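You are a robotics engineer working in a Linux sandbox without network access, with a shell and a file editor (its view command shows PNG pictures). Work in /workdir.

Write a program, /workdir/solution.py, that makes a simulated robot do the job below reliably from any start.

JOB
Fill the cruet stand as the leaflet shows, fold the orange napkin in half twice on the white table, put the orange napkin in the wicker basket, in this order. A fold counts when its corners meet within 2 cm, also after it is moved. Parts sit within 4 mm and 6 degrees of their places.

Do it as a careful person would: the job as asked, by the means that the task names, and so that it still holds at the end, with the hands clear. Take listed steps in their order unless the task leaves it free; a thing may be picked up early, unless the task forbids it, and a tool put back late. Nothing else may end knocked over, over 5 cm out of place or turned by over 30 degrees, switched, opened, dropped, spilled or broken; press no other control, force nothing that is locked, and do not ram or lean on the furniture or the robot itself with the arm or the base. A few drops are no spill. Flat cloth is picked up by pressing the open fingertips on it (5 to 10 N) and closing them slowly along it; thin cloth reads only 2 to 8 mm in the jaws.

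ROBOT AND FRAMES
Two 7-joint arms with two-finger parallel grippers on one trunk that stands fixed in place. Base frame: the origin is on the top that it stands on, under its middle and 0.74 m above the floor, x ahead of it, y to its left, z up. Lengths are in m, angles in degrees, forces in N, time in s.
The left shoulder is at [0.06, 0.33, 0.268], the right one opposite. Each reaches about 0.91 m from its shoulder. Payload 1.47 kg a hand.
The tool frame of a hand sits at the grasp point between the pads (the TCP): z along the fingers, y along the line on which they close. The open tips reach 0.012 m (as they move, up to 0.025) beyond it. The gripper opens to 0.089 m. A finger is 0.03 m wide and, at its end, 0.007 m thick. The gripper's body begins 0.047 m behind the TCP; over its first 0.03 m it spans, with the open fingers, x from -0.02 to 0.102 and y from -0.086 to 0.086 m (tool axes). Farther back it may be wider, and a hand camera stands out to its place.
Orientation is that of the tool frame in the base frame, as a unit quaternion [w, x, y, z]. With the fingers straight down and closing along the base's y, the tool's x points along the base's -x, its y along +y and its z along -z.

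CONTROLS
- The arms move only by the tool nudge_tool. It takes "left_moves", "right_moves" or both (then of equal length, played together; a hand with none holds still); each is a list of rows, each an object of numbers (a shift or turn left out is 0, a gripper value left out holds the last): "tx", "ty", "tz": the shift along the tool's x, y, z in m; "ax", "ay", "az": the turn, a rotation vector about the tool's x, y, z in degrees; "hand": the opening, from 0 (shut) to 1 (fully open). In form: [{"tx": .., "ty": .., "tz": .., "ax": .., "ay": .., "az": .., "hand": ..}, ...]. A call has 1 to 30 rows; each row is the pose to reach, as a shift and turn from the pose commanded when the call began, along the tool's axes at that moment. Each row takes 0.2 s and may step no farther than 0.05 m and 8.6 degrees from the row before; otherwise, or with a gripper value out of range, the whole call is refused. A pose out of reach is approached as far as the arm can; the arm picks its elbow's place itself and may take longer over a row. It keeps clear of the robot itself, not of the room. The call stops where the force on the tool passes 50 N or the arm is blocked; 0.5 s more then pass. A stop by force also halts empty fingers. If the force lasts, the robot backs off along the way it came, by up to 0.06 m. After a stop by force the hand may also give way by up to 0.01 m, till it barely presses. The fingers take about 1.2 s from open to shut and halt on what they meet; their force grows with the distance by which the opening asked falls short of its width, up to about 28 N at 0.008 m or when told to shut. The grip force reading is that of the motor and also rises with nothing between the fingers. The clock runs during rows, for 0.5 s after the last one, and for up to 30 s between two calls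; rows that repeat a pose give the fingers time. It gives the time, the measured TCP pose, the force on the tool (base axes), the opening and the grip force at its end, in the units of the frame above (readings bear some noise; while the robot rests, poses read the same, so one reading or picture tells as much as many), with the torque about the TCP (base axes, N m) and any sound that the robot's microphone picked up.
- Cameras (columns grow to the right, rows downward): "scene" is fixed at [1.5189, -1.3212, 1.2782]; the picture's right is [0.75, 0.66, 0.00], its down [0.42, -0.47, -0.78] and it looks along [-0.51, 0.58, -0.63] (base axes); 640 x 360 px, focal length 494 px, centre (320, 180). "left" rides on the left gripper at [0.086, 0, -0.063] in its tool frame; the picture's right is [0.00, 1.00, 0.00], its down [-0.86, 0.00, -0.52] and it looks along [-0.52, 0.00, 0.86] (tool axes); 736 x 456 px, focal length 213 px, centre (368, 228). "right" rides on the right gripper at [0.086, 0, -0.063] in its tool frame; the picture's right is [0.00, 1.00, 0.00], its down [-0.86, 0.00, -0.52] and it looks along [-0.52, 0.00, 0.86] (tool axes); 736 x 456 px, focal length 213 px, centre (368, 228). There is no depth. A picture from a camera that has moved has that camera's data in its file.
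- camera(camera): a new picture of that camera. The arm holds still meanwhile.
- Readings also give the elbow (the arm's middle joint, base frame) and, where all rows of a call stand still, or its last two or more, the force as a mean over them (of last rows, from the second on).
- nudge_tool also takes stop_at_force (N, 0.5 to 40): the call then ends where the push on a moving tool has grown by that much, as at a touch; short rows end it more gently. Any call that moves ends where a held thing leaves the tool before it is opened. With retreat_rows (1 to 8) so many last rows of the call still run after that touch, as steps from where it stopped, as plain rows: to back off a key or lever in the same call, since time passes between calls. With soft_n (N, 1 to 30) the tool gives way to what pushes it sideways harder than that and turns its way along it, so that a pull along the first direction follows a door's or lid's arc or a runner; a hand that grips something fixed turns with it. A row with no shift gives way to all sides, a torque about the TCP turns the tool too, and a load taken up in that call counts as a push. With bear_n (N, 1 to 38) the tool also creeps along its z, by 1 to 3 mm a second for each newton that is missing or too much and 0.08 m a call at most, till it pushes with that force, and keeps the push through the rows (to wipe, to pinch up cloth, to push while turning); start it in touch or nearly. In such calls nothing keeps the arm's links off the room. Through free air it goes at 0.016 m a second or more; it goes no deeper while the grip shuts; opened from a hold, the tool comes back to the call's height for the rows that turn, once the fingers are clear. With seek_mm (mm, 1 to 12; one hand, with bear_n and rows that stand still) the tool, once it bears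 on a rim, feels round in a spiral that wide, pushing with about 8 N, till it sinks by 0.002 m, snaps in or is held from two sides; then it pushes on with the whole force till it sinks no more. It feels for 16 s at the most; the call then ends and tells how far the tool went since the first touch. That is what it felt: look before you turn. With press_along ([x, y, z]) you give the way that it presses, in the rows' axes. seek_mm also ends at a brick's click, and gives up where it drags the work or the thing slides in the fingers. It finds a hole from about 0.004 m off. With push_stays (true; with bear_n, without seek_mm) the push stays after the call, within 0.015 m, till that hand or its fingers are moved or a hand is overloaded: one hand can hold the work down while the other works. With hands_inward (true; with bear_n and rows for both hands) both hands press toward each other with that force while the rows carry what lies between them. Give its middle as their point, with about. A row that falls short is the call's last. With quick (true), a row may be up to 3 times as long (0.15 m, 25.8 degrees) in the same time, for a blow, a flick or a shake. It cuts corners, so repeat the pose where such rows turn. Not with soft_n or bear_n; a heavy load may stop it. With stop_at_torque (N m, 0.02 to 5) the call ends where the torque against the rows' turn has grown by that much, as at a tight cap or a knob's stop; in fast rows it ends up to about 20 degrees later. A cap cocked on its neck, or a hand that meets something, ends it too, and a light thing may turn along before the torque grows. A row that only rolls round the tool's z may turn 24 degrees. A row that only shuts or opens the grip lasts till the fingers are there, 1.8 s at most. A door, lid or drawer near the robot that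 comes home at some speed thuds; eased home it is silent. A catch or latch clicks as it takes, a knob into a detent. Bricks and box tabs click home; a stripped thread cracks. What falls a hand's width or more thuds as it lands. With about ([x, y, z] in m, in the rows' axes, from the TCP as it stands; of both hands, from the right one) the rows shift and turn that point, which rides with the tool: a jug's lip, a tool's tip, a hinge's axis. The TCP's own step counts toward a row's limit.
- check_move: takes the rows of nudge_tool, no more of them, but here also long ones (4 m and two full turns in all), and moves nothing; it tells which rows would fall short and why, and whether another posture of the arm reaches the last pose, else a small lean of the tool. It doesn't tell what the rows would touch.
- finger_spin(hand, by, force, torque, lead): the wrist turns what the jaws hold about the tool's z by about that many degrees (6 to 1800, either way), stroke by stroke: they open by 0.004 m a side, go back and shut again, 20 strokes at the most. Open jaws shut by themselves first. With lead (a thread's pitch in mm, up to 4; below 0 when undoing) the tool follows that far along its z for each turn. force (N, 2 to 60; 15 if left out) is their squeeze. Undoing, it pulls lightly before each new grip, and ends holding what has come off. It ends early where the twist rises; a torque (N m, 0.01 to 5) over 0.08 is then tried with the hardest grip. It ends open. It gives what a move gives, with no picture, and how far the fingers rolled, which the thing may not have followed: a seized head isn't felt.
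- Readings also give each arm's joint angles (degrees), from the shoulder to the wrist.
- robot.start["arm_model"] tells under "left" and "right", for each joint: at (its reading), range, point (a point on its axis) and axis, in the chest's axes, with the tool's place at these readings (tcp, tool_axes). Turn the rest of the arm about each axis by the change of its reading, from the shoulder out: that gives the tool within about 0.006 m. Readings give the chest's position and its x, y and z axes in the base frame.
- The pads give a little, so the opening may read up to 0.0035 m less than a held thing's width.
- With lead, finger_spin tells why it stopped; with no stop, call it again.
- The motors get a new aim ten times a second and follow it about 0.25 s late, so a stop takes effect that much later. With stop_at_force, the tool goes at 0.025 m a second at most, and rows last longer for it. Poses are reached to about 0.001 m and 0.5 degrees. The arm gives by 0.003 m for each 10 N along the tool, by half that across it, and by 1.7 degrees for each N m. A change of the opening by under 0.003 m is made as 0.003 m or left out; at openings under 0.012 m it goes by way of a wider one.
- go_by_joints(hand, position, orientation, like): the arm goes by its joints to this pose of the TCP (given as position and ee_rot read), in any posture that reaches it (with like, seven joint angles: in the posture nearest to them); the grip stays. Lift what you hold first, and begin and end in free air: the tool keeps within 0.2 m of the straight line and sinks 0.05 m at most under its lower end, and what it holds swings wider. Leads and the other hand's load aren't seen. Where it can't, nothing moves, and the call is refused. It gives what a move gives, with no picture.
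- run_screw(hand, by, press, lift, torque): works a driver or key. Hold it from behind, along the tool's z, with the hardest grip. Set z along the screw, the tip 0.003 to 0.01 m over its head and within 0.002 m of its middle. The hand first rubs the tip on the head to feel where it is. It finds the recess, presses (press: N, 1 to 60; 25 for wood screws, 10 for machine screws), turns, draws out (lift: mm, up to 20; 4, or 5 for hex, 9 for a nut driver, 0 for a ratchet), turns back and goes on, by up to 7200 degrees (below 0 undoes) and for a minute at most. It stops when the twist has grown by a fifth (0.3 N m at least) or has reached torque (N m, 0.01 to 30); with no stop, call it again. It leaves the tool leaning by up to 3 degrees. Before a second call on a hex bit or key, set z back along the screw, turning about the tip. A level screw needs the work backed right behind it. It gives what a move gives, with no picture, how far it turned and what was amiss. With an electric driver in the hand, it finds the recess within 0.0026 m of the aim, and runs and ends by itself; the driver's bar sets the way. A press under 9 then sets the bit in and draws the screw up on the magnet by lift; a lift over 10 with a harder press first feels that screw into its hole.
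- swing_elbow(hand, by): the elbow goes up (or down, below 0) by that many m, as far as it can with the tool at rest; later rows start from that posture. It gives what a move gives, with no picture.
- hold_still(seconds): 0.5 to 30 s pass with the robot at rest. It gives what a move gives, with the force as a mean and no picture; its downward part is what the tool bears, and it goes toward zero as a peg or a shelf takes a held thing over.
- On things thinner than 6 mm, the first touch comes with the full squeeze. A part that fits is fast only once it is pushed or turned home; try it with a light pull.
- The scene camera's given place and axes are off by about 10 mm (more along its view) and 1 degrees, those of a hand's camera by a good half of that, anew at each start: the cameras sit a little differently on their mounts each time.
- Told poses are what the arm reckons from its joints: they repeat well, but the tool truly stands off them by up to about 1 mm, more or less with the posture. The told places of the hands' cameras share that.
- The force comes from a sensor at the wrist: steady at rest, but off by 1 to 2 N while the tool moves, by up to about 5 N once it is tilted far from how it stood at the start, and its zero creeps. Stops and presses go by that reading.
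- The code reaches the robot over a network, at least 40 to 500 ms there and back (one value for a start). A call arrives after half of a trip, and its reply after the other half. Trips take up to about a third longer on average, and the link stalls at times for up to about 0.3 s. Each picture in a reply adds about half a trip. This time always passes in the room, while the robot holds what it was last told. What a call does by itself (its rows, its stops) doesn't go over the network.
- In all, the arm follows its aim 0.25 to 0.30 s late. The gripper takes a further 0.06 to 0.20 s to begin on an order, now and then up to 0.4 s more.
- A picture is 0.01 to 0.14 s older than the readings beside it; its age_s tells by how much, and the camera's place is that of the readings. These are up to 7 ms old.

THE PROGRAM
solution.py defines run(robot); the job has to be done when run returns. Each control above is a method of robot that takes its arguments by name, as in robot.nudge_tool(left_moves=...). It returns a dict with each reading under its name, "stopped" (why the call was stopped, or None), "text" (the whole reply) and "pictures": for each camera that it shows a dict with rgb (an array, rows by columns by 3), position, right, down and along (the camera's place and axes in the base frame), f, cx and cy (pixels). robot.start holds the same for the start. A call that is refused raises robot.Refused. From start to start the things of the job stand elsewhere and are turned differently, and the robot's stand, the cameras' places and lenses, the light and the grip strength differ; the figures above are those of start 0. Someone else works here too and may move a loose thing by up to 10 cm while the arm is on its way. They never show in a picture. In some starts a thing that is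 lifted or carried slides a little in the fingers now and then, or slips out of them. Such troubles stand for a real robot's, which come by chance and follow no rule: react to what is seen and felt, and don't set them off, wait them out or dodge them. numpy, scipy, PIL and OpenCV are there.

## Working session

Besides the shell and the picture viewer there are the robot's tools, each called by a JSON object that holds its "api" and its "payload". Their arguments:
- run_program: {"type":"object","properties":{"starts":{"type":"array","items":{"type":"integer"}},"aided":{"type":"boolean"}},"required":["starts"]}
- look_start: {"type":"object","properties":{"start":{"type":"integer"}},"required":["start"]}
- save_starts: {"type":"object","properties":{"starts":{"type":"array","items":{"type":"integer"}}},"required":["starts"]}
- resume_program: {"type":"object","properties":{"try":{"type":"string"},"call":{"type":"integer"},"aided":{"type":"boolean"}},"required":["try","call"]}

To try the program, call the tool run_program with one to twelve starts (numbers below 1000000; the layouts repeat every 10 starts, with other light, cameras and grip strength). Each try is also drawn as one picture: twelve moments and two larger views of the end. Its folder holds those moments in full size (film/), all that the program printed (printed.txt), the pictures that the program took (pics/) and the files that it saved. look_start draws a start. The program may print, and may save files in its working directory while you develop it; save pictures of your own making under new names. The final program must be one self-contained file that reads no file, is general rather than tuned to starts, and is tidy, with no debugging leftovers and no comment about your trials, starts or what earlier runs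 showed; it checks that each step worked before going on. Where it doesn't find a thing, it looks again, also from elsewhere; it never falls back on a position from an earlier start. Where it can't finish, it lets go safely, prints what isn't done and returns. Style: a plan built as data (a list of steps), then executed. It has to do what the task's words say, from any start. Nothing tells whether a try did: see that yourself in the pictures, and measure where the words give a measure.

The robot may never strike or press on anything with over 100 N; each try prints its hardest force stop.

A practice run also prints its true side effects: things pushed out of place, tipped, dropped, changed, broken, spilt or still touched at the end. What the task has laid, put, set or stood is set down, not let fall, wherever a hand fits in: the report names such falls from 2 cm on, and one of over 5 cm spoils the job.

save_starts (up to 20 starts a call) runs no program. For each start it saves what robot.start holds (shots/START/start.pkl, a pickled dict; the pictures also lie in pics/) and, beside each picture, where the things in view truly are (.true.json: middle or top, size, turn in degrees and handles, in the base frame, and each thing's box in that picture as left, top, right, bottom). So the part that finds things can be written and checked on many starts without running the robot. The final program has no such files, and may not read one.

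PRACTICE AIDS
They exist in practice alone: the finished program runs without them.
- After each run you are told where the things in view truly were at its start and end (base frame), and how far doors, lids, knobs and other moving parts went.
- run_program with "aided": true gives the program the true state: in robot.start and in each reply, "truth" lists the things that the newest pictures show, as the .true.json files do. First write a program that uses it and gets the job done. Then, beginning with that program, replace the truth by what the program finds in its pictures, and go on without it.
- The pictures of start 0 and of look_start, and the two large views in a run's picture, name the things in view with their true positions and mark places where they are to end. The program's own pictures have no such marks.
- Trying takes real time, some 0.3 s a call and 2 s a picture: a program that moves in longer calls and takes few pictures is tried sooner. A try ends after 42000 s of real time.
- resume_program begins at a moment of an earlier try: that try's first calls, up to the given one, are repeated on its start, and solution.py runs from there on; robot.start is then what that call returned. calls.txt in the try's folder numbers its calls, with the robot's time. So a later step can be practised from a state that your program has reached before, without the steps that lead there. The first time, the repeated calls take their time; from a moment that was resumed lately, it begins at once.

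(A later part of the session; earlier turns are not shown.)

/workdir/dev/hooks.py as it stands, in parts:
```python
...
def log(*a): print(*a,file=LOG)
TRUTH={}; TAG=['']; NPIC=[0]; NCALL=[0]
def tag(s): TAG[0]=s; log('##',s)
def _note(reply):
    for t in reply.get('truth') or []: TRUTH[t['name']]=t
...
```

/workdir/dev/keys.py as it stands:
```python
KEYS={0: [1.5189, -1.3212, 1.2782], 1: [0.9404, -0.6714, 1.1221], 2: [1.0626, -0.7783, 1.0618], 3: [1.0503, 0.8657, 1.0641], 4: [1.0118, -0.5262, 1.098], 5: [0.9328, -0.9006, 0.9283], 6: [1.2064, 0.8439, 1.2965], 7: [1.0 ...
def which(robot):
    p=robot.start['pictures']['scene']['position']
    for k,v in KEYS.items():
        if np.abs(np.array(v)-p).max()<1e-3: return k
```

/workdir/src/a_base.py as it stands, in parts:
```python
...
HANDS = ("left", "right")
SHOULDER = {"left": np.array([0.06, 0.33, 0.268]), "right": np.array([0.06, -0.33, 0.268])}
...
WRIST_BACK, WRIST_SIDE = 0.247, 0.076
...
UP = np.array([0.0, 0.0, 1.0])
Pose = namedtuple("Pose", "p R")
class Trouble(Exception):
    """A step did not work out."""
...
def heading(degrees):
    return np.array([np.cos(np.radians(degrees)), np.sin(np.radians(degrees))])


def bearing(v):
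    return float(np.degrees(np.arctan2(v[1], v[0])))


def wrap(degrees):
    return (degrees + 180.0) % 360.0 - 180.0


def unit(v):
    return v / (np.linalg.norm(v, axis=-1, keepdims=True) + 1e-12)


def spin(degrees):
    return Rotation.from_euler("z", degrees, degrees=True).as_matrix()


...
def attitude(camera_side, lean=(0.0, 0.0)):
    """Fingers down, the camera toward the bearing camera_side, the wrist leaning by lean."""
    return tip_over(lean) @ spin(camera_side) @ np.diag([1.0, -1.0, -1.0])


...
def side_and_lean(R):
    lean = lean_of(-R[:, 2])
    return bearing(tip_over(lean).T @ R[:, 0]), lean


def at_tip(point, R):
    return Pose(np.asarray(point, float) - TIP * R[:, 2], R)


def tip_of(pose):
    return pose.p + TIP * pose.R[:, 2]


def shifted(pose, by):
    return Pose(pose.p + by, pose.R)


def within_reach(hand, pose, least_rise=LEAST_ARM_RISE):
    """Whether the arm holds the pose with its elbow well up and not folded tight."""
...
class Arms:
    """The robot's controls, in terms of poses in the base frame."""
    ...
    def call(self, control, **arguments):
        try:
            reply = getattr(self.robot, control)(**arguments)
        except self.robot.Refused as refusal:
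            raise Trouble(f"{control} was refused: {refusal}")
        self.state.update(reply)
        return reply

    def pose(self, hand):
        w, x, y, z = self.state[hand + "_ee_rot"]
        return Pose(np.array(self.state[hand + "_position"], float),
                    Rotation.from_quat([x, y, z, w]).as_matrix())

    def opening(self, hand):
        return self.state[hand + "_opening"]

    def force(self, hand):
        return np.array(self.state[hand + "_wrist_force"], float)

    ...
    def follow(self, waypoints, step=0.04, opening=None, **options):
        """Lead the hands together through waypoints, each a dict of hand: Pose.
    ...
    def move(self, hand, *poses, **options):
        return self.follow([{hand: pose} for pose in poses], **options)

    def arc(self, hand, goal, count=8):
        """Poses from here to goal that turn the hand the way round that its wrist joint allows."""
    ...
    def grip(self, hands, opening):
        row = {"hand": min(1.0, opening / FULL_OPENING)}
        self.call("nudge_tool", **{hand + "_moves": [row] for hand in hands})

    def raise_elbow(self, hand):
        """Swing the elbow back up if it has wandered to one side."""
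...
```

```bash
cd /workdir && cat dev/e12.py && cat dev/mock19.py && cat dev/collide.py
```

```text
SIGN={'right':-1,'left':1}
ext=lambda o: 0.025-0.055*(1-np.sqrt(1-(max(0,o-0.018)/0.11)**2))
def reach(h,tip,side,lean=(0,0),pitch_only=False):
    tip=np.asarray(tip,float); home=(SHOULDER[h]-tip)[:2]; t=unit(home)*(1 if np.linalg.norm(home)>0.45 else -1)
    if pitch_only: t=heading(side)*np.sign(heading(side)@t)
    for more in range(0,46,2):
        P=at_tip(tip,attitude(side,np.asarray(lean,float)+t*more))
        if within_reach(h,P,15 if tip[0]>0.6 else 20) and np.linalg.norm((P.p-WRIST_BACK*P.R[:,2]-SHOULDER[h])[:2])>(0.25 if tip[2]<0.2 else 0.2): return shifted(P,UP*0.015*abs(P.R[2,0]))
    raise Trouble(f'{h} cannot reach {tip}')
STYLE=[None]; FR=[np.eye(3)]
def pair(mid,D,width,z,roll=0,table=False):
    W=heading(D+90); P={}; sides,out,splay={'f1':((90,-90),0,0),'f2':((-90,90),7,14),'c':((-90,90),7,14)}[STYLE[0]]
    for h,side in zip(('right','left'),sides):
        g=SIGN[h]
        P[h]=reach(h,np.r_[mid+g*W*width/2,z],D+side,g*W*out-heading(D)*roll,table)
        if splay: out=max(0,splay-g*W@side_and_lean(P[h].R)[1])
    return P
def run(robot):
    k=which(robot); A=Arms(robot); _note(robot.start)
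    # depth, release height, bear, lowest brush height below full hang, release lean
    V={0:(.046,.003,6,.02,30),1:(.046,.008,6,.02,30),2:(.046,.003,6,.04,40),3:(.046,.008,6,.04,20),4:(.046,.003,8,.02,20),5:(.046,.008,6,.02,40),
       6:(.042,.003,6,.02,30),7:(.042,.008,6,.04,20),8:(.050,.003,6,.02,30),9:(.050,.008,6,.04,40),10:(.046,.003,4,.01,12),12:(.046,.015,8,.01,30)}[k]
    print(V); ix=[]; DEPTH=V[0]; LH=0.30
    def pic(s,*cs):
        for c in cs: tag(s); A.call('camera',camera=c)
        t=TRUTH['orange napkin']; log(s,'own',t['own_corners'],'out',t['corners'],t['top_z'],t['lies_open'])
        return np.array(t['own_corners'])
    f=lambda v: '(%d,%d,%d)'%tuple(np.round(1000*v)) if len(v)>2 and abs(v[2])>0.006 else '(%d,%d)'%tuple(np.round(1000*v[:2]))
    def say(name,C):
        n=C[ix]@FR[0].T; D=max(np.linalg.norm(a-b) for a in n for b in n)
        print(name,'R',f(n[0]-n[2]),'L',f(n[1]-n[3]),*(('R-L',f((n[0]+n[2]-n[1]-n[3])/2),'max',int(D*1000)) if D<0.2 else ()),'z',int(1000*TRUTH['orange napkin']['top_z']))
    def go(goal,op=None):
        L={h:A.arc(h,goal[h]) for h in goal}; A.follow([{h:L[h][i] for h in L} for i in range(8)],step=0.045,opening=op)
    def take(name,r,l,D,layers,inset,clear):
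        STYLE[0]=name
        U,W=heading(D),heading(D+90); op=DEPTH+clear; t=0.0013*layers; tilt=lambda o: np.degrees(np.arctan(t/(o+0.007)))
        r=r+W*inset[0]; l=l-W*inset[1]; width=(l-r)@W; mid=(l+r)/2+U*(DEPTH-op/2); at=lambda z: pair(mid,D,width,z,tilt(op),True)
        tag(name+':go'); go({'right':at(0.16)['right'],'left':reach('left',np.r_[mid+U*0.15+W*0.1,0.2],D+90)},op) if name=='f2' else None; go(at(0.16),op)
        for h in HANDS: A.raise_elbow(h)
        A.follow([at(0.06),at(0.03)]); A.follow([at(0.008+t+ext(op)-0.025)],step=0.008)
        zero={h:(A.force(h),np.array(A.state[h+'_torque'])) for h in HANDS}; turn={h:0.0 for h in HANDS}; L=[]
        for it in range(7):
            A.call('nudge_tool',**{h+'_moves':[{'ax':turn[h]}]*(6 if it==0 else 4) for h in HANDS},bear_n=V[2],push_stays=True); lev={}
            for h in HANDS:
                R=A.pose(h).R; F=A.force(h)-zero[h][0]; M=np.array(A.state[h+'_torque'])-zero[h][1]-np.cross(R[:,2]*ext(op),F)
                lev[h]=M@R[:,0]/max(F[2],2)/(op/2+0.003); turn[h]=float(np.clip(lev[h],-1,1)*0.6*(abs(lev[h])>0.35))
            log('level',[round(float(v),2) for v in lev.values()],[round(float(-U@side_and_lean(A.pose(h).R)[1]),2) for h in HANDS])
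            if not any(turn.values()): break
        rolls=[round(float(-U@side_and_lean(A.pose(h).R)[1]),1) for h in HANDS]
        M={}; n=10
        for h in HANDS:
            P=A.pose(h); o0=A.opening(h); s=np.sign(P.R[:2,1]@U); inner=lambda o: np.array([0,s*o/2,ext(o)]); rows=[]
            for o in np.linspace(o0,0,n+1)[1:]:
                a=-s*(tilt(max(o,0.025))-tilt(o0)); Q=Rotation.from_euler('x',a,degrees=True).as_matrix(); d=inner(o0)-Q@inner(o)
                rows.append(dict(tx=d[0],ty=d[1],tz=d[2],ax=a,hand=max(o,0.014)/0.089 if o>0 else 0.0))
            M[h+'_moves']=rows+[rows[-1]]*3
        rep=A.call('nudge_tool',**M,bear_n=V[2]); o1=[A.opening(h) for h in HANDS]
        if rep['stopped']: print('  stopped',rep['stopped'][:60])
        rows=[{'tz':z,'hand':0.0} for z in (-0.002,-0.004,-0.005,-0.005,-0.006,-0.006)]
        A.call('nudge_tool',**{h+'_moves':rows for h in HANDS}); pic(name+':pinched','left','right')
        T={h:tip_of(A.pose(h))[:2] for h in HANDS}; mid=(T['left']+T['right'])/2; width=(T['left']-T['right'])@W-0.004
        A.follow([pair(mid,D,width,0.04)],step=0.008)
        print(name,'it',it,'rolls',rolls,'o',o1,[A.opening(h) for h in HANDS])
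        return mid,width
    def lay(o,width,drag,D=0):
        U=heading(D); at=lambda s,z: pair(o+U*s,D,width,z)
        A.follow([at(-drag,LH+0.02)],step=0.025); A.call('hold_still',seconds=0.5)
        A.follow([at(-drag,LH+0.003),at(0.035-drag+V[3],LH-V[3]),at(0.035+V[3],LH-V[3]),at(0.235,0.11),at(0.14,0.11)],step=0.025)
    def free(name,mid,D,width,z,wide,lean):
        U=heading(D); z+=0.009*np.sin(np.radians(lean))
        A.follow([pair(mid+U*s,D,width+0.002,z+h,-lean*t,name!='c' and h<0.05) for s,h,t in ((0.057,0.07,0.3),(0.017,0.03,0.8))][name=='c':],step=0.02)
        A.follow([pair(mid,D,width+0.002,z,-lean,name!='c')],step=0.008); pic(name+':down','right'); M={}
        for h in HANDS:
            R=A.pose(h).R; rows=[]; s=np.sign(R[:2,1]@U)
            for o in np.linspace(0.004,wide,8)[1:]: rows.append(dict(ty=-s*o/2,tz=0.025-ext(o),hand=max(o,0.014)/0.089))
            M[h+'_moves']=rows+[rows[-1]]*2
        A.call('nudge_tool',**M); pic(name+':open','right')
        A.follow([{h:shifted(A.pose(h),UP*0.04) for h in HANDS},pair(mid-U*wide/2,D,width,0.15)],step=0.02)
        return pic(name+':done','left','right')
    try:
        ty=TRUTH['white table']['top'][1]; B=TRUTH['wicker basket inside']; b=np.array(B['top'][:2])
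        C=np.array(TRUTH['orange napkin']['own_corners'])[:,:2]; c=C.mean(0)
        ix+=[int(np.argmax((C-c)@np.array(d))) for d in [(-1,-1),(-1,1),(1,-1),(1,1)]]; nr,nl,fr,fl=C[ix]
        ac=bearing(nl-nr+fl-fr); goal=np.array([0.49,ty+0.36])
        A.follow([{h:Pose(np.r_[A.pose(h).p[:2],0.36],A.pose(h).R) for h in HANDS}])
        A.move('right',Pose(np.array([0.5,A.pose('right').p[1],0.36]),A.pose('right').R))
        at=lambda c,a,z: at_tip(np.r_[c,z],attitude(a-180))
        go({'left':at(c,ac,0.22),'right':at_tip([0.5,-0.2,0.33],attitude(90))},0.07); A.raise_elbow('right'); A.raise_elbow('left')
        A.move('left',at(c,ac,0.015)); A.move('left',at(c,ac,-0.002),step=0.006)
        A.call('nudge_tool',left_moves=[{}]*3,bear_n=5); z=tip_of(A.pose('left'))[2]
        A.move('left',at(goal,90,z),step=0.02,bear_n=5)
        A.move('left',at(goal,90,0.03),at(goal+[0,0.05],90,0.22))
        C=pic('sl:done','left'); nr,nl,fr,fl=C[ix,:2]
        # fold 1
        D=bearing(nl-nr)-90; mid,w=take('f1',nr,nl,D,1,(0.02,0.02),0.007)
        K=np.array([0.29,min(max(0.19,ty+0.12),ty+0.285)]); D1=42+(K[1]-0.17)*100-90; o=K+heading(D1+90)*0.1715
        A.follow([pair(mid+[0.05,0],D,w,0.2)]+[pair((mid+[0.05,0])*(1-t)+o*t,D+(D1-D)*t,w,LH+0.02) for t in (0.25,0.5,0.75,1)],step=0.03)
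        lay(o,w,0.0,D1); C=pic('f1:laid','left','right'); r,l=C[ix[2],:2],C[ix[3],:2]; D=bearing(l-r)-90; U=heading(D); W=heading(D+90); e=(r+l)/2
        print(' low',f(np.array([(e-o)@U,(e-o)@W])),round(D-D1,1),int(1000*np.linalg.norm(l-r)))
        e=e+W*((o-e)@W)/2; FR[0]=spin(-D)
        C=free('f1',e+U*0.043,D,w,0.002+V[1],0.056,V[4]); say('FOLD1',C); print(' moved',f(FR[0]@(C[ix[2]]-np.r_[r,0])),f(FR[0]@(C[ix[3]]-np.r_[l,0]))); FR[0]=np.eye(3)
        # fold 2
        n=C[ix,:2]; U=unit(n[1]+n[3]-n[0]-n[2]); D=bearing(U); W=heading(D+90); K=(n[0]+n[2])/2; K=K+U*(min(n[0]@U,n[2]@U)-K@U+0.002)
        mid,w=take('f2',K-W*0.165,K,D,2,(0.024,0.019),0.009); side=(K-mid)@W
        y1=max(ty+0.05,0.06); o=np.array([0.35,y1+0.083])
        A.follow([pair(mid+(o-mid)*t,D*(1-t),w,0.1+(LH-0.08)*min(1,1.3*t)) for t in np.arange(0,9)/8],step=0.03); pic('f2:hang','left')
        for trial,drag in enumerate((0.0,0.05,0.1,0.1)):
            if trial: A.follow([pair(o+[0.08,0],0,w,0.24),pair(o,0,w,LH+0.02)],step=0.03)
            lay(o,w,drag); C=pic(f'f2:laid{trial}','left'); n=C[ix]; e=(n[1]+n[3])[:2]/2
            print(' drag',drag,'pair',f(n[1]-n[3]),'at',f(e-o-[0,side]))
        D=0; U=heading(D); W=heading(90); e=e-W*side
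        C=free('f2',e+U*0.043,D,w,0.004+V[1],0.056,V[4]); say('FOLD2',C)
        # carry
        n=C[ix,:2]; K=np.array([np.sort(n[:,0])[:2].mean(),np.median(n[:,1])])
        mid,w=take('c',K-W*0.165,K,0,4,(0.024,0.021),0.012)
        A.follow([pair(mid+[0.05,0],0,w,0.13),pair(mid+[0.12,0],0,w,0.2)],step=0.025); C=pic('c:up','left','right'); say(' up',C)
        D=B['yaw']-90; U=heading(D); e=b-U*0.078
        A.follow([pair(np.array([0.72,mid[1]]),0,w,0.2),pair(e+U*0.16,D,w,0.2)],step=0.025); pic('c:hang','left','right')
        A.follow([pair(e+U*s,D,w,z) for s,z in ((0.165,0.14),(0.135,0.105))],step=0.02)
        C=free('c',e+U*0.043,D,w,0.004+V[1],0.032,0); say('BASKET',C)
    except Trouble as e:
        print('TROUBLE',TAG[0],e); pic('trouble','right','left')
import sys; sys.path.insert(0,'/workdir/dev')
from mock import *
import copy, collide, io, contextlib
os.makedirs('/tmp/mock',exist_ok=True); os.chdir('/tmp/mock')
import solution as S
class M(Mock):
    def __init__(s,k):
        super().__init__(k); s.k=k; s.T={t['name']:t for t in s.start['truth']}; s.W=collide.world(s.T); s.near={}
    def nudge_tool(s,left_moves=None,right_moves=None,**kw):
        st0=dict(s.st); n=len(left_moves or right_moves)
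        for i in sorted(set(list(range(1,n,3))+[n])):
            s.st=dict(st0); r=super().nudge_tool(left_moves and left_moves[:i],right_moves and right_moves[:i],**kw)
            for h in ('left','right'):
                if abs(s.st[h+'_joint angles'][6])>165: s.near[S.TAG[0]+' J7'+h]=int(s.st[h+'_joint angles'][6])
            for name,d in collide.gaps(s.st,s.W).items():
                if d<0.015: key=S.TAG[0]+' '+name; s.near[key]=min(s.near.get(key,99),int(d*1000))
        return r
    def camera(s,camera):
        T=copy.deepcopy(s.T); N=T['orange napkin']; ty=T['white table']['top'][1]
        C=np.array(N['own_corners']); sg=np.sign(C[:,:2]-C[:,:2].mean(0)); t=S.TAG[0]
        V=S.VARIANTS[s.k]; g=V['end']; b=np.array(T['wicker basket inside']['top'][:2]); sq=lambda c,a=0: (np.c_[Rot.from_euler('z',a,degrees=True).apply(np.c_[sg*0.084,[0]*4])[:,:2]+c,[0]*4]).tolist()
        if t.startswith(('sl','f1:re')): C[:,:2]=[0.375,ty+0.235]+sg*0.1715
        elif t.startswith('f1:p'): C[:,:2]=[0.375,ty+0.235]+sg*[0.13,0.1715]
        elif t.startswith(('f1','f2:p')): C[:,0]=0.36; C[:,1]=ty+0.235+sg[:,1]*0.1715; N['corners']=[[0.51,ty+0.235+g*0.17,0]]
        elif t.startswith('f2'): C[:,0]=0.36; C[:,1]=ty+0.235-g*0.17; N['corners']=sq([0.44,ty+0.235-g*0.085])
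        else: N['corners']=sq(b+[-0.01,0.25]) 
        N['own_corners']=C.tolist()
        return {'pictures':{camera:s.start['pictures'][camera]},'truth':list(T.values())}
for k in S.VARIANTS:
    m=M(k); o=io.StringIO()
    with contextlib.redirect_stdout(o): S.run(m)
    print(k,[l for l in o.getvalue().split('\n') if 'TROUBLE' in l],m.near)
import numpy as np
from scipy.spatial.transform import Rotation as Rot
from scipy.spatial import cKDTree
def box(x,y,z,s=0.008):
    g=[np.linspace(a,b,max(2,int((b-a)/s)+1)) for a,b in (x,y,z)]
    P=np.stack(np.meshgrid(*g),-1).reshape(-1,3)
    return P[sum(np.isclose(P[:,i],v) for i,r in enumerate((x,y,z)) for v in r)>0]
def cyl(r,z0,z1,c=(0,0),s=0.008):
    a=np.linspace(0,2*np.pi,max(8,int(2*np.pi*r/s)),endpoint=False); z=np.linspace(z0,z1,max(2,int(abs(z1-z0)/s)+1))
    return np.array([(c[0]+r*np.cos(t),c[1]+r*np.sin(t),h) for t in a for h in z])
BODY=np.vstack([box((-.056,0),(-.03,.03),(-.122,-.087)),box((.075,.11),(-.024,.024),(-.09,-.047)),box((0,.08),(-.02,.02),(-.11,-.08)),cyl(.04,-.25,-.08)])
def hand(o):
    e=0.025-0.055*(1-np.sqrt(1-(max(0,o-0.018)/0.11)**2)); w=0.052+0.38*o; P=[BODY]
    for g in (1,-1):
        P+=[box((-.015,.015),sorted((g*o/2,g*(o/2+.008))),(e-.03,e)),box((-.015,.015),sorted((g*o/2,g*(o/2+.018))),(e-.06,e-.03)),box((-.02,.02),sorted((g*.02,g*w)),(-.085,-.047))]
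    return np.vstack(P)
def world(T,filled=True):
    ty=T['white table']['top'][1]; s=T['cruet stand']; B=T['wicker basket inside']; O={}
    R=Rot.from_euler('z',s['yaw']-90,degrees=True); c=np.r_[s['centre'][:2],0]; st=[box((-.068,.068),(-.11,.11),(0.011,0.012)),box((-.065,-.061),(-.036,.036),(0,.163))]
    for k in (-1,0,1): st+=[cyl(r,a,b,(-.0236,.072*k)) for r,a,b in ((.0225,.012,.074),(.016,.075,.086),(.0105,.086,.12),(.003,.12,.14))]
    for k in (-1.5,-.5,.5,1.5): st+=[cyl(.016,.012,.078,(.0424,.056*k))]
    O['stand']=R.apply(np.vstack(st))+c
    rim=np.vstack([box((-.12,.12),sorted((g*.114,g*.12)),(0,.038),.005) for g in (1,-1)]); rim=np.vstack([rim,rim[:,[1,0,2]]])
    O['basket']=Rot.from_euler('z',B['yaw'],degrees=True).apply(rim)+np.r_[B['top'][:2],0]
    O['green']=box((0,.85),(ty+.6,ty+.7),(.1,.125)); O['base']=cyl(.07,0,.33,(.06,.33))
    return {n:cKDTree(p) for n,p in O.items()}
def gaps(st,Wd):
    P={}; out={}
    for h in ('left','right'):
        w,x,y,z=st[h+'_ee_rot']; P[h]=Rot.from_quat([x,y,z,w]).apply(hand(st[h+'_opening']))+st[h+'_position']
        for n,t in Wd.items(): out[h[0]+'-'+n]=t.query(P[h],distance_upper_bound=0.03)[0].min()
    out['hands']=cKDTree(P['left']).query(P['right'],distance_upper_bound=0.03)[0].min()
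    return out
```

```bash
cd /workdir && cat > dev/e20.py <<'EOF'
SIGN={'right':-1,'left':1}
ext=lambda o: 0.025-0.055*(1-np.sqrt(1-(max(0,o-0.018)/0.11)**2))
def reach(h,tip,side,lean=(0,0),pitch_only=False):
    tip=np.asarray(tip,float); home=(SHOULDER[h]-tip)[:2]; t=unit(home)*(1 if np.linalg.norm(home)>0.45 else -1)
    if pitch_only: t=heading(side)*(np.sign(heading(side)@t) if np.linalg.norm(home)>0.45 else np.sign(heading(side)[1])*SIGN[h])
    for more in range(0,46,2):
        P=at_tip(tip,attitude(side,np.asarray(lean,float)+t*more))
        if within_reach(h,P,15 if tip[0]>0.6 else 20) and np.linalg.norm((P.p-WRIST_BACK*P.R[:,2]-SHOULDER[h])[:2])>(0.245 if tip[2]<0.2 else 0.2): return shifted(P,UP*0.015*abs(P.R[2,0]))
    raise Trouble(f'{h} cannot reach {tip}')
def place(ty,B,a):
    b=np.array(B['top'][:2]); Rb=spin(B['yaw'])[:2,:2]; t=np.linspace(-1,1,13); e=np.r_[np.c_[t,t*0+1],np.c_[t,t*0-1],np.c_[t*0+1,t],np.c_[t*0-1,t]]
    rim=b+0.12*e@Rb.T; best=None; H=0.1715
    for y in np.arange(ty+0.06+H,ty+0.56-H,0.01):
        for x in np.arange(0.3,0.62,0.01):
            c=np.array([x,y]); gap=lambda P: np.linalg.norm(np.maximum(np.abs(P-c)-H,0),axis=-1).min()
            if gap(rim)<0.03 or gap(SHOULDER['left'][:2])<0.11: continue
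            dl=np.linalg.norm(c+[0.019-H,H-a]-SHOULDER['left'][:2]); dr=np.linalg.norm(c+[H-0.02,a-H]-SHOULDER['right'][:2])
            cost=10*max(0,0.26-dl)+max(dr,0.68)+0.02*(np.linalg.norm(c-[0.6,ty+0.38]))
            if best is None or cost<best[0]: best=cost,c
    return best[1]
def run(robot):
    k=which(robot); A=Arms(robot); _note(robot.start); V=VARIANTS[k]; print(*V.values()); ix=[]; X=np.array([1.,0]); Y=np.array([0.,1])
    def pic(s,*cs):
        for c in cs: tag(s); A.call('camera',camera=c)
        t=TRUTH['orange napkin']; log(s,'own',t['own_corners'],'out',t['corners'],t['top_z'],t['lies_open'])
        return np.array(t['own_corners'])[ix]
    f=lambda v: '(%d,%d,%d)'%tuple(np.round(1000*v)) if len(v)>2 and abs(v[2])>0.006 else '(%d,%d)'%tuple(np.round(1000*v[:2]))
    def tell(name,n): print(name,*[f(v-n[0]) for v in n[1:]],'max',int(1000*max(np.linalg.norm(a-b) for a in n for b in n)),'z',int(1000*TRUTH['orange napkin']['top_z']))
    def outline(d):
        O=np.array(TRUTH['orange napkin']['corners'])[:,:2]; return O[np.argmax(O@np.array(d))]
    def go(goal,op=None):
        L={h:A.arc(h,goal[h]) for h in goal}; A.follow([{h:L[h][i] for h in L} for i in range(8)],step=0.045,opening=op)
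    def free(*W,**kw):
        try: A.follow(list(W),**kw)
        except Slipped: log('slipped while free'); A.follow(list(W)[-1:],**kw)
    def slide(c,a,path):
        at=lambda c,a,z: at_tip(np.r_[c,z],attitude(a))
        go({'left':at(c,a,0.16)},0.07); A.raise_elbow('left')
        A.move('left',at(c,a,0.025)); A.move('left',at(c,a,0.0),step=0.008)
        A.call('nudge_tool',left_moves=[{}]*4,bear_n=5)
        for c1,a1 in path:
            z=tip_of(A.pose('left'))[2]; n=max(1,int(abs(a1-a)/4))
            A.move('left',*[at(c+(c1-c)*t,a+(a1-a)*t,z) for t in np.arange(1,n+1)/n],step=0.02,bear_n=5); c,a=c1,a1
        free({'left':at(c,a,0.03)},{'left':at(c+[0.03,0.03],a,0.2)})
    def press(at,op,t,bear,U,aim=0):
        hs=list(at(0.03)); A.follow([at(0.06),at(0.032)],opening=op,step=0.03)
        if any(abs(A.opening(h)-op)>0.002 for h in hs): A.grip(hs,op)
        A.follow([at(0.008+t+ext(op)-0.025)],step=0.008)
        zero={h:(A.force(h),np.array(A.state[h+'_torque'])) for h in hs}; turn={h:0.0 for h in hs}
        for it in range(6):
            A.call('nudge_tool',**{h+'_moves':[{'ax':turn[h]}]*(6 if it==0 else 4) for h in hs},bear_n=bear,push_stays=True); lev={}
            for h in hs:
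                R=A.pose(h).R; F=A.force(h)-zero[h][0]; M=np.array(A.state[h+'_torque'])-zero[h][1]-np.cross(R[:,2]*ext(op),F)
                lev[h]=M@R[:,0]/max(F[2],2)/(op/2+0.003)+aim*np.sign(R[:2,1]@U); turn[h]=float(np.clip(lev[h],-1,1)*0.035/(op+0.007)*(abs(lev[h])>(0.2 if aim else 0.35)))
            rolls={h:float(-U@side_and_lean(A.pose(h).R)[1]) for h in hs}
            log('level',[round(float(v),2) for v in lev.values()],[round(v,2) for v in rolls.values()],[round(float(tip_of(A.pose(h))[2]),4) for h in hs])
            if not any(turn.values()): break
        return {h:max(0,np.tan(np.radians(rolls[h])))*(op+0.007) for h in hs},it
    def squeeze(T,U,fixed,bear,extra=0,comp=1,step=0.005):
        M={}; n=max(5,int(max(A.opening(h) for h in T)/step))
        for h,t in T.items():
            P=A.pose(h); o0=A.opening(h); s=np.sign(P.R[:2,1]@U); finger=lambda o: np.array([0,fixed*s*o/2,comp*ext(o)]); rows=[]
            tilt=lambda o: np.degrees(np.arctan((t+extra*np.clip((o0-0.01-o)/0.015,0,1))/(o+0.007)))
            for o in np.linspace(o0,0,n+1)[1:]:
                a=-s*(tilt(max(o,0.02))-tilt(o0)); Q=Rotation.from_euler('x',a,degrees=True).as_matrix(); d=finger(o0)-Q@finger(o)
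                if extra: d[2]-=extra*np.clip((o0-0.01-o)/0.015,0,1)
                rows.append(dict(tx=d[0],ty=d[1],tz=d[2],ax=a,hand=max(o,0.014)/0.089 if o>0 else 0.0))
            M[h+'_moves']=rows+[rows[-1]]*3
        rep=A.call('nudge_tool',**M,bear_n=bear)
        if rep['stopped']: print('  stopped',rep['stopped'][:60])
        rows=[{'tz':z,'hand':0.0} for z in (-0.002,-0.004,-0.005,-0.005,-0.006,-0.006)]
        A.call('nudge_tool',**{h+'_moves':rows for h in T})
    def take(name,hems,D,t,depth,extra,side,outside=0.008,bear=6,aim=0,comp=1):
        U=heading(D); op=depth+outside; mids={h:p+U*(depth-op/2) for h,p in hems.items()}
        at=lambda z: {h:reach(h,np.r_[m,z],side,-U*np.degrees(np.arctan(t/(op+0.007))),True) for h,m in mids.items()}
        tag(name+':go'); go({h:reach(h,np.r_[m,0.19],side) for h,m in mids.items()},op)
        for h in mids: A.raise_elbow(h)
        T,it=press(at,op,t,bear,U,aim); n0=pic(name+':pressed',*list(mids)[:1]); squeeze(T,U,1,bear,extra,comp); n=pic(name+':pinched',*list(mids)[:1])
        got={h:tip_of(A.pose(h))[:2] for h in mids}
        print(name,'it',it,'t',*[round(1000*v,1) for v in T.values()],'o',*[A.opening(h) for h in mids],'moved',*[f(v) for v in n-n0]); return got
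    def spread(hs,U,wide):
        M={}
        for h in hs:
            R=A.pose(h).R; rows=[]
            for o in np.linspace(0.004,wide,6)[1:]:
                d=R.T@np.r_[U*o/2,abs(R[2,1])*o/2]; rows.append(dict(tx=d[0],ty=d[1],tz=d[2],hand=max(o,0.014)/0.089))
            M[h+'_moves']=rows+[rows[-1]]*2
        A.call('nudge_tool',**M)
    def fold(name,got,ends,U,sd,short,sweep,slack=0):
        W=np.array([-U[1],U[0]]); at=lambda P,s,z,t=False: {h:reach(h,np.r_[p+U*s-W*SIGN[h]*slack,z],sd,(0,0),t) for h,p in P.items()}
        A.follow([at(got,0,0.04)],step=0.008); A.follow([at(got,0.015,0.08),at(got,0.06,0.14)],step=0.02)
        A.follow([at(ends,-s,s-0.033) for s in (0.16,0.12,0.085)],step=0.02)
        A.follow([at(ends,-0.06,0.03,True),at(ends,-short,0.008 if name=='f2' else 0.006,True)],step=0.01); n=pic(name+':down',*got)
        spread(list(got),U,0.03); P={h:A.pose(h) for h in got}
        free(*[{h:shifted(p,np.r_[U*sweep,z]) for h,p in P.items()} for z in (0,0.03)],step=0.008); free(at(ends,-0.08,0.17),step=0.03)
    try:
        ty=TRUTH['white table']['top'][1]; B=TRUTH['wicker basket inside']; b=np.array(B['top'][:2])
        C=np.array(TRUTH['orange napkin']['own_corners'])[:,:2]; c=C.mean(0)
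        ix+=[int(np.argmax((C-c)@np.array(d))) for d in [(-1,-1),(-1,1),(1,-1),(1,1)]]; nr,nl,fr,fl=C[ix]
        ac=bearing(nl-nr+fl-fr); goal=place(ty,B,V['a']); TRUTH['goal']=goal
        A.follow([{h:Pose(np.r_[A.pose(h).p[:2],0.36],A.pose(h).R) for h in HANDS}])
        A.move('right',Pose(np.array([0.5,A.pose('right').p[1],0.36]),A.pose('right').R))
        go({'right':at_tip([0.5,-0.2,0.33],attitude(90)),'left':at_tip(np.r_[c,0.25],attitude(ac-90))},0.07); A.raise_elbow('right')
        tag('sl'); slide(c,ac-90,[(np.array([goal[0],c[1]-0.02]),0),(goal,0)])
        n=n0=pic('sl:done','left')
        # fold 1
        nr,nl,fr,fl=n[:,:2]; D=bearing(nl-nr+fl-fr)-90; U=heading(D); W=heading(D+90); w=unit(nl-nr); hems={'right':nr+w*V['a'],'left':nl-w*V['a']}
        got=take('f1',hems,D,0.001,V['d1'],0,D+90,0.007)
        far={'right':fr+(fl-fr)*V['a']/0.343,'left':fl+(fr-fl)*V['a']/0.343}
        ends={h:got[h]+U*((far[h]-got[h])@U)-W*V['comp'] for h in got}
        fold('f1',got,ends,U,D+90,V['short'],V['sweep'],0.0015)
        n=pic('f1:done','left','right'); print('FOLD1 R',f(n[0]-n[2]),'L',f(n[1]-n[3]),'low moved',f(n[2]-n0[2]),f(n[3]-n0[3]),'z',int(1000*TRUTH['orange napkin']['top_z']))
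        if max(np.linalg.norm(n[0]-n[2]),np.linalg.norm(n[1]-n[3]))>0.03: return
        g=V['end']; ix[:]=[ix[i] for i in ((2,0,1,3) if g>0 else (3,1,0,2))]; n=pic('f1:done')     # L1..L4 after fold 2
        go({'right':at_tip([0.42,min(ty-0.25,-0.25),0.33],attitude(0))})
        # fold 2
        K=np.array([n[2:,0].mean(),g*(g*n[2:,1]).max()]); W=unit(outline([-1,g])-K); D=bearing((n[0]+n[1]-n[2]-n[3])); U=heading(D); h='left'; sd=D+90*g
        got=take('f2',{h:K+W*0.085},D,0.0014,0.044,0.001,sd); side=((K+W*0.085-(n[2]+n[3])[:2]/2)@heading(sd)+0.003)*heading(sd)
        fold('f2',got,{h:(n[0]+n[1])[:2]/2+side},U,sd,V['s2'],0.025)
        n=pic('f2:done',h); tell('FOLD2',n)
        if np.linalg.norm(n[3]-n[0])>0.04: return
        # carry
        depth,aim,bear,high,along=V['carry']; O=np.array(TRUTH['orange napkin']['corners'])[:,:2]; c=O.mean(0); b=b-X*0.005
        E=heading(B['yaw']-180); lead=-U; stage=b-E*0.255; turn=wrap(bearing(E)-bearing(lead)); a=-turn/2-10
        tag('c:slide'); slide(c,a,[(np.array([c[0],ty+0.32]),a+turn*0.3),(np.array([max(0.57,c[0]),ty+0.34]),a+turn*0.8),(np.array([stage[0],ty+0.33]),a+turn),(stage,a+turn)])
        n=pic('c:slid',h); tell('SLID',n); O=np.array(TRUTH['orange napkin']['corners'])[:,:2]; c=O.mean(0); D=bearing(-E); sd=D-90
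        off=heading(sd)*np.sign((n[0,:2]-c)@heading(sd))*along; hem=c+E*np.sort((O-c)@E)[2:].mean()+off
        mid=take('c',{h:hem},D,0.0005,depth,0,sd,0.012,bear,aim,0.7)[h]
        at=lambda p,z: reach(h,np.r_[p,z],sd); A.move(h,at(mid,0.04),step=0.008); end=b+E*(0.088-depth)+off
        A.move(h,at(mid+E*0.01,high),at(mid+E*0.09,high),step=0.012); tell(' rim',pic('c:rim',h))
        A.move(h,at(end-E*0.06,high),step=0.012); tell(' over',pic('c:over',h))
        A.move(h,at(end-E*0.02,0.045),at(end,0.018),step=0.01)
        spread([h],E,0.036)
        free({h:shifted(A.pose(h),UP*0.04)},{h:at(b-E*0.02,0.18)},step=0.02); n=pic('c:done',h); tell('BASKET',n)
        O=np.array(TRUTH['orange napkin']['corners'])[:,:2]; print(' centre',f(O.mean(0)-b))
    except Trouble as e:
        print('TROUBLE',TAG[0],e); pic('trouble','right','left')
EOF
cat > dev/v20.py <<'EOF'
_V=lambda a,d1,short,sweep,comp,end,s2,carry: dict(a=a,d1=d1,short=short,sweep=sweep,comp=comp,end=end,s2=s2,carry=carry)
VARIANTS={2:_V(.07,.045,.035,.025,.0035,-1,.035,(.047,.4,8,.07,0)),12:_V(.05,.045,.035,.025,.009,1,.035,(.06,.4,8,.07,0)),22:_V(.03,.045,.035,.025,.0035,-1,.035,(.075,.4,8,.07,0)),
0:_V(.07,.045,.035,.025,.009,1,.035,(.075,.4,8,.055,0)),10:_V(.05,.045,.035,.025,.0035,-1,.035,(.047,.6,10,.09,0)),7:_V(.03,.045,.035,.025,.009,1,.035,(.06,.4,8,.07,.025)),
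8:_V(.07,.045,.03,.035,0,-1,.035,(.075,0,8,.09,0)),9:_V(.05,.045,.04,.035,.007,1,.035,(.047,.4,8,.055,.025)),
1:_V(.07,.045,.04,.035,.007,1,.035,(.075,.4,8,.07,.025)),3:_V(.05,.045,.035,.025,.0035,-1,.035,(.06,.6,10,.055,0)),4:_V(.05,.045,.03,.035,0,-1,.035,(.047,.4,6,.09,.015)),5:_V(.06,.045,.035,.04,.002,-1,.035,(.06,.4,6,.09,.015))}
EOF
cat src/a_base.py dev/keys.py dev/hooks.py dev/v20.py dev/e20.py > solution.py
python - <<'EOF'
s=open('/workdir/dev/mock19.py').read()
a=s.index("        if t.startswith(('sl'"); b=s.index("        N['own_corners']=C.tolist()")
s=s[:a]+"""        c=S.TRUTH['goal']
        if t.startswith(('sl','f1:p','f1:dow')): C[:,:2]=c+sg*0.1715
        elif t.startswith(('f1','f2:p')): C[:,0]=c[0]+0.1715; C[:,1]=c[1]+sg[:,1]*0.1715; N['corners']=[[c[0],c[1]+g*0.17,0]]
        elif t.startswith('f2'): C[:,0]=c[0]+0.1715; C[:,1]=c[1]-g*0.17; N['corners']=sq(c+[0.085,-g*0.085])
        else: N['corners']=sq(b+[-0.01,0.25])
"""+s[b:]
s=s.replace("print(k,[l","print(k,S.TRUTH['goal'].round(2),[l")
open('/workdir/dev/mock20.py','w').write(s)
EOF
python dev/mock20.py
```

```text
2 [0.48 0.22] [] {'f2:go l-basket': 12}
12 [0.48 0.22] [] {'f2:down l-basket': 1}
22 [0.47 0.23] [] {'f1:go l-green': 4, 'f1:pressed l-green': 3, 'f1:pinched l-green': 2, 'f1:down l-green': 3, 'f2:down l-green': 8}
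0 [0.46 0.33] [] {'f2:down l-basket': 7}
10 [0.45 0.33] [] {'f2:down l-green': 8}
7 [0.44 0.33] [] {'f1:go l-green': 4, 'f1:pressed l-green': 3, 'f1:pinched l-green': 2, 'f1:down l-green': 7}
8 [0.48 0.21] [] {}
9 [0.47 0.25] [] {'f1:go l-green': 4, 'f1:pressed l-green': 3, 'f1:pinched l-green': 3, 'f1:down l-green': 5, 'f2:go l-green': 1, 'f2:pressed l-green': 5}
1 [0.41 0.41] ['TROUBLE f1:pinched right cannot reach [0.5415 0.2995 0.006 ]'] {}
3 [0.37 0.42] [] {'trouble J7left': -168}
4 [0.36 0.43] [] {'c:done J7left': -169, 'f1:go r-base': 5, 'f1:pressed r-base': 9, 'f1:down r-basket': 4}
5 [0.46 0.31] [] {}
```

```bash
cd /workdir && python - <<'EOF'
s=open('dev/e20.py').read()
a=s.index("def place("); b=s.index("def run(")
s=s[:a]+'''def place(ty,B,a):
    b=np.array(B['top'][:2]); Rb=spin(B['yaw'])[:2,:2]; t=np.linspace(-1,1,13); e=np.r_[np.c_[t,t*0+1],np.c_[t,t*0-1],np.c_[t*0+1,t],np.c_[t*0-1,t]]
    rim=b+0.12*e@Rb.T; best=None; H=0.1715; stand=np.array([0.475,ty-0.12])+e*[0.08,0.11]; L,R=SHOULDER['left'][:2],SHOULDER['right'][:2]
    for D in range(-25,6,5):
      F=spin(D)[:2,:2]
      for y in np.arange(ty+0.02+H,ty+0.56-H,0.01):
        for x in np.arange(0.3,0.62,0.01):
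            c=np.array([x,y]); gap=lambda P: np.linalg.norm(np.maximum(np.abs((P-c)@F)-H,0),axis=-1).min(); at=lambda u,w: c+F@[u,w]
            if gap(rim)<0.03 or gap(L)<0.11 or gap(stand)<0.03: continue
            gl,gr,er=at(0.019-H,H-a),at(0.019-H,a-H),at(H-0.02,a-H)
            if max(gl[1],at(H,H-a)[1])>ty+0.46 or np.linalg.norm(gr-L)<0.19 or np.linalg.norm(rim-at(H+0.02,a-H),axis=1).min()<0.04: continue
            cost=10*max(0,0.255-np.linalg.norm(gl-L))+max(np.linalg.norm(er-R),0.69)+0.02*(np.linalg.norm(c-[0.6,ty+0.38]))+abs(D)*0.0003
            if best is None or cost<best[0]: best=cost,c,D,np.linalg.norm(gl-L),np.linalg.norm(er-R)
    TRUTH['place']=best[2:]
    return best[1:3]
'''+s[b:]
s=s.replace("goal=place(ty,B,V['a']); TRUTH['goal']=goal","goal,Dg=place(ty,B,V['a']); TRUTH['goal']=goal")
s=s.replace("slide(c,ac-90,[(np.array([goal[0],c[1]-0.02]),0),(goal,0)])","slide(c,ac-90,[(np.array([(goal[0]+c[0])/2,max(c[1]-0.01,goal[1])]),ac-90),(np.array([goal[0],(c[1]+goal[1])/2]),Dg/2),(goal,Dg)])")
s=s.replace("A.follow([at(ends,-0.06,0.03,True),at(ends,-short,0.008 if name=='f2' else 0.006,True)],step=0.01)","A.follow([at(ends,-0.06,0.03),at(ends,-short,0.008 if name=='f2' else 0.006)],step=0.01)")
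s=s.replace("""n=pic('f1:done')     # L1..L4 after fold 2
        go({'right':at_tip([0.42,min(ty-0.25,-0.25),0.33],attitude(0))})
""","""
        go({'right':at_tip([0.42,min(ty-0.25,-0.25),0.33],attitude(0))})
        c=np.array(TRUTH['orange napkin']['corners'])[:,:2].mean(0); tag('s2'); slide(c,D,[(np.array([0.44,max(c[1],ty+0.27)]),0),(np.array([0.44,ty+0.27]),0)])
        n=pic('s2:done','left'); print(' slid free',f(n[1]-n[0]),'held',f(n[2]-n[3]))
""")
s=s.replace("print('FOLD1 R',f(n[0]-n[2]),'L',f(n[1]-n[3]),'low moved',f(n[2]-n0[2]),f(n[3]-n0[3])","F=spin(D); print('FOLD1 R',f((n[0]-n[2])@F),'L',f((n[1]-n[3])@F),'low moved',f((n[2]-n0[2])@F),f((n[3]-n0[3])@F)")
open('dev/e20.py','w').write(s)
s=open('dev/mock20.py').read()
a=s.index("        c=S.TRUTH['goal']"); b=s.index("        N['own_corners']=C.tolist()")
s=s[:a]+"""        c=S.TRUTH['goal']; F=S.spin(S.TRUTH['place'][0])[:2,:2]; c2=np.array([0.44,ty+0.27])
        if t.startswith(('sl','f1:p','f1:dow')): C[:,:2]=c+sg*0.1715@F.T
        elif t.startswith('f1'): C[:,:2]=c+np.c_[[1]*4,sg[:,1]]*0.1715@F.T; N['corners']=sq(c+F@[0.085,0])
        elif t.startswith(('s2','f2:p')): C[:,0]=c2[0]+0.085; C[:,1]=c2[1]+sg[:,1]*0.1715; N['corners']=[[c2[0]-0.085,c2[1]+g*0.17,0]]
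        elif t.startswith('f2'): C[:,0]=c2[0]+0.085; C[:,1]=c2[1]-g*0.17; N['corners']=sq(c2+[0,-g*0.085])
        else: N['corners']=sq(b+[-0.01,0.25])
"""+s[b:]
s=s.replace("S.TRUTH['goal'].round(2),","S.TRUTH['goal'].round(2),np.round(S.TRUTH['place'],3),")
open('dev/mock20.py','w').write(s)
EOF
cat src/a_base.py dev/keys.py dev/hooks.py dev/v20.py dev/e20.py > solution.py; python dev/mock20.py
```

```text
2 [0.41 0.16] [-25.      0.255   0.554] [] {}
12 [0.41 0.16] [-25.      0.263   0.536] [] {}
22 [0.41 0.14] [-20.      0.255   0.526] [] {}
0 [0.4  0.25] [-25.      0.255   0.605] [] {}
10 [0.41 0.26] [-25.      0.282   0.6  ] [] {}
7 [0.4  0.25] [-20.      0.265   0.585] [] {}
8 [0.46 0.22] [-5.     0.257  0.693] [] {}
9 [0.42 0.16] [-25.      0.273   0.544] [] {}
1 [0.41 0.41] [0.    0.266 0.809] [] {}
3 [0.43 0.46] [-25.      0.413   0.763] [] {'c:done J7left': -168}Traceback (most recent call last):
  File "/workdir/dev/mock20.py", line 32, in <module>
    with contextlib.redirect_stdout(o): S.run(m)
                                        ~~~~~^^^
  File "/workdir/solution.py", line 346, in run
    ac=bearing(nl-nr+fl-fr); goal,Dg=place(ty,B,V['a']); TRUTH['goal']=goal
                                     ~~~~~^^^^^^^^^^^^^
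  File "/workdir/solution.py", line 265, in place
    TRUTH['place']=best[2:]
                   ~~~~^^^^
TypeError: 'NoneType' object is not subscriptable
```

```bash
cd /workdir && python - <<'EOF'
s=open('dev/e20.py').read()
s=s.replace("range(-25,6,5)","range(-60,6,5)").replace("np.linalg.norm(gr-L)<0.19","np.linalg.norm(gr-L)<0.17")
s=s.replace("if max(gl[1],at(H,H-a)[1])>ty+0.46 or","if max(at(0.019-H,H-a+0.11)[1]+0.03,at(H,H-a+0.11)[1]+0.03,at(-H,H)[1]+0.04,gl[1]+0.1)>ty+0.6 or")
s=s.replace("cost=10*max(0,0.255-np.linalg.norm(gl-L))+max(np.linalg.norm(er-R),0.69)","cost=10*max(0,0.255-np.linalg.norm(gl-L))+max(np.linalg.norm(er-R),0.69)+2*max(np.linalg.norm(gr-R),0.7)")
s=s.replace("best=cost,c,D,np.linalg.norm(gl-L),np.linalg.norm(er-R)","best=cost,c,D,np.linalg.norm(gl-L),np.linalg.norm(gr-R),np.linalg.norm(er-R)")
open('dev/e20.py','w').write(s)
EOF
cat src/a_base.py dev/keys.py dev/hooks.py dev/v20.py dev/e20.py > solution.py; python dev/mock20.py
```

```text
2 [0.41 0.19] [-25.      0.255   0.517   0.572] [] {}
12 [0.42 0.17] [-25.      0.273   0.482   0.55 ] [] {}
22 [0.41 0.16] [-20.      0.255   0.435   0.537] [] {}
0 [0.4  0.29] [-25.      0.269   0.61    0.633] [] {}
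10 [0.41 0.27] [-25.      0.286   0.574   0.607] [] {}
7 [0.4  0.26] [-20.      0.269   0.527   0.591] [] {}
8 [0.46 0.22] [-5.     0.257  0.517  0.693] [] {}
9 [0.42 0.17] [-25.      0.273   0.482   0.55 ] [] {}
1 [0.42 0.35] [-35.      0.348   0.703   0.662] [] {}
3 [0.38 0.41] [0.    0.259 0.637 0.775] [] {'c:done J7left': -168}
4 [0.42 0.42] [-30.      0.394   0.737   0.711] [] {'c:done J7left': -169}
5 [0.41 0.32] [-15.      0.267   0.604   0.684] [] {}
```

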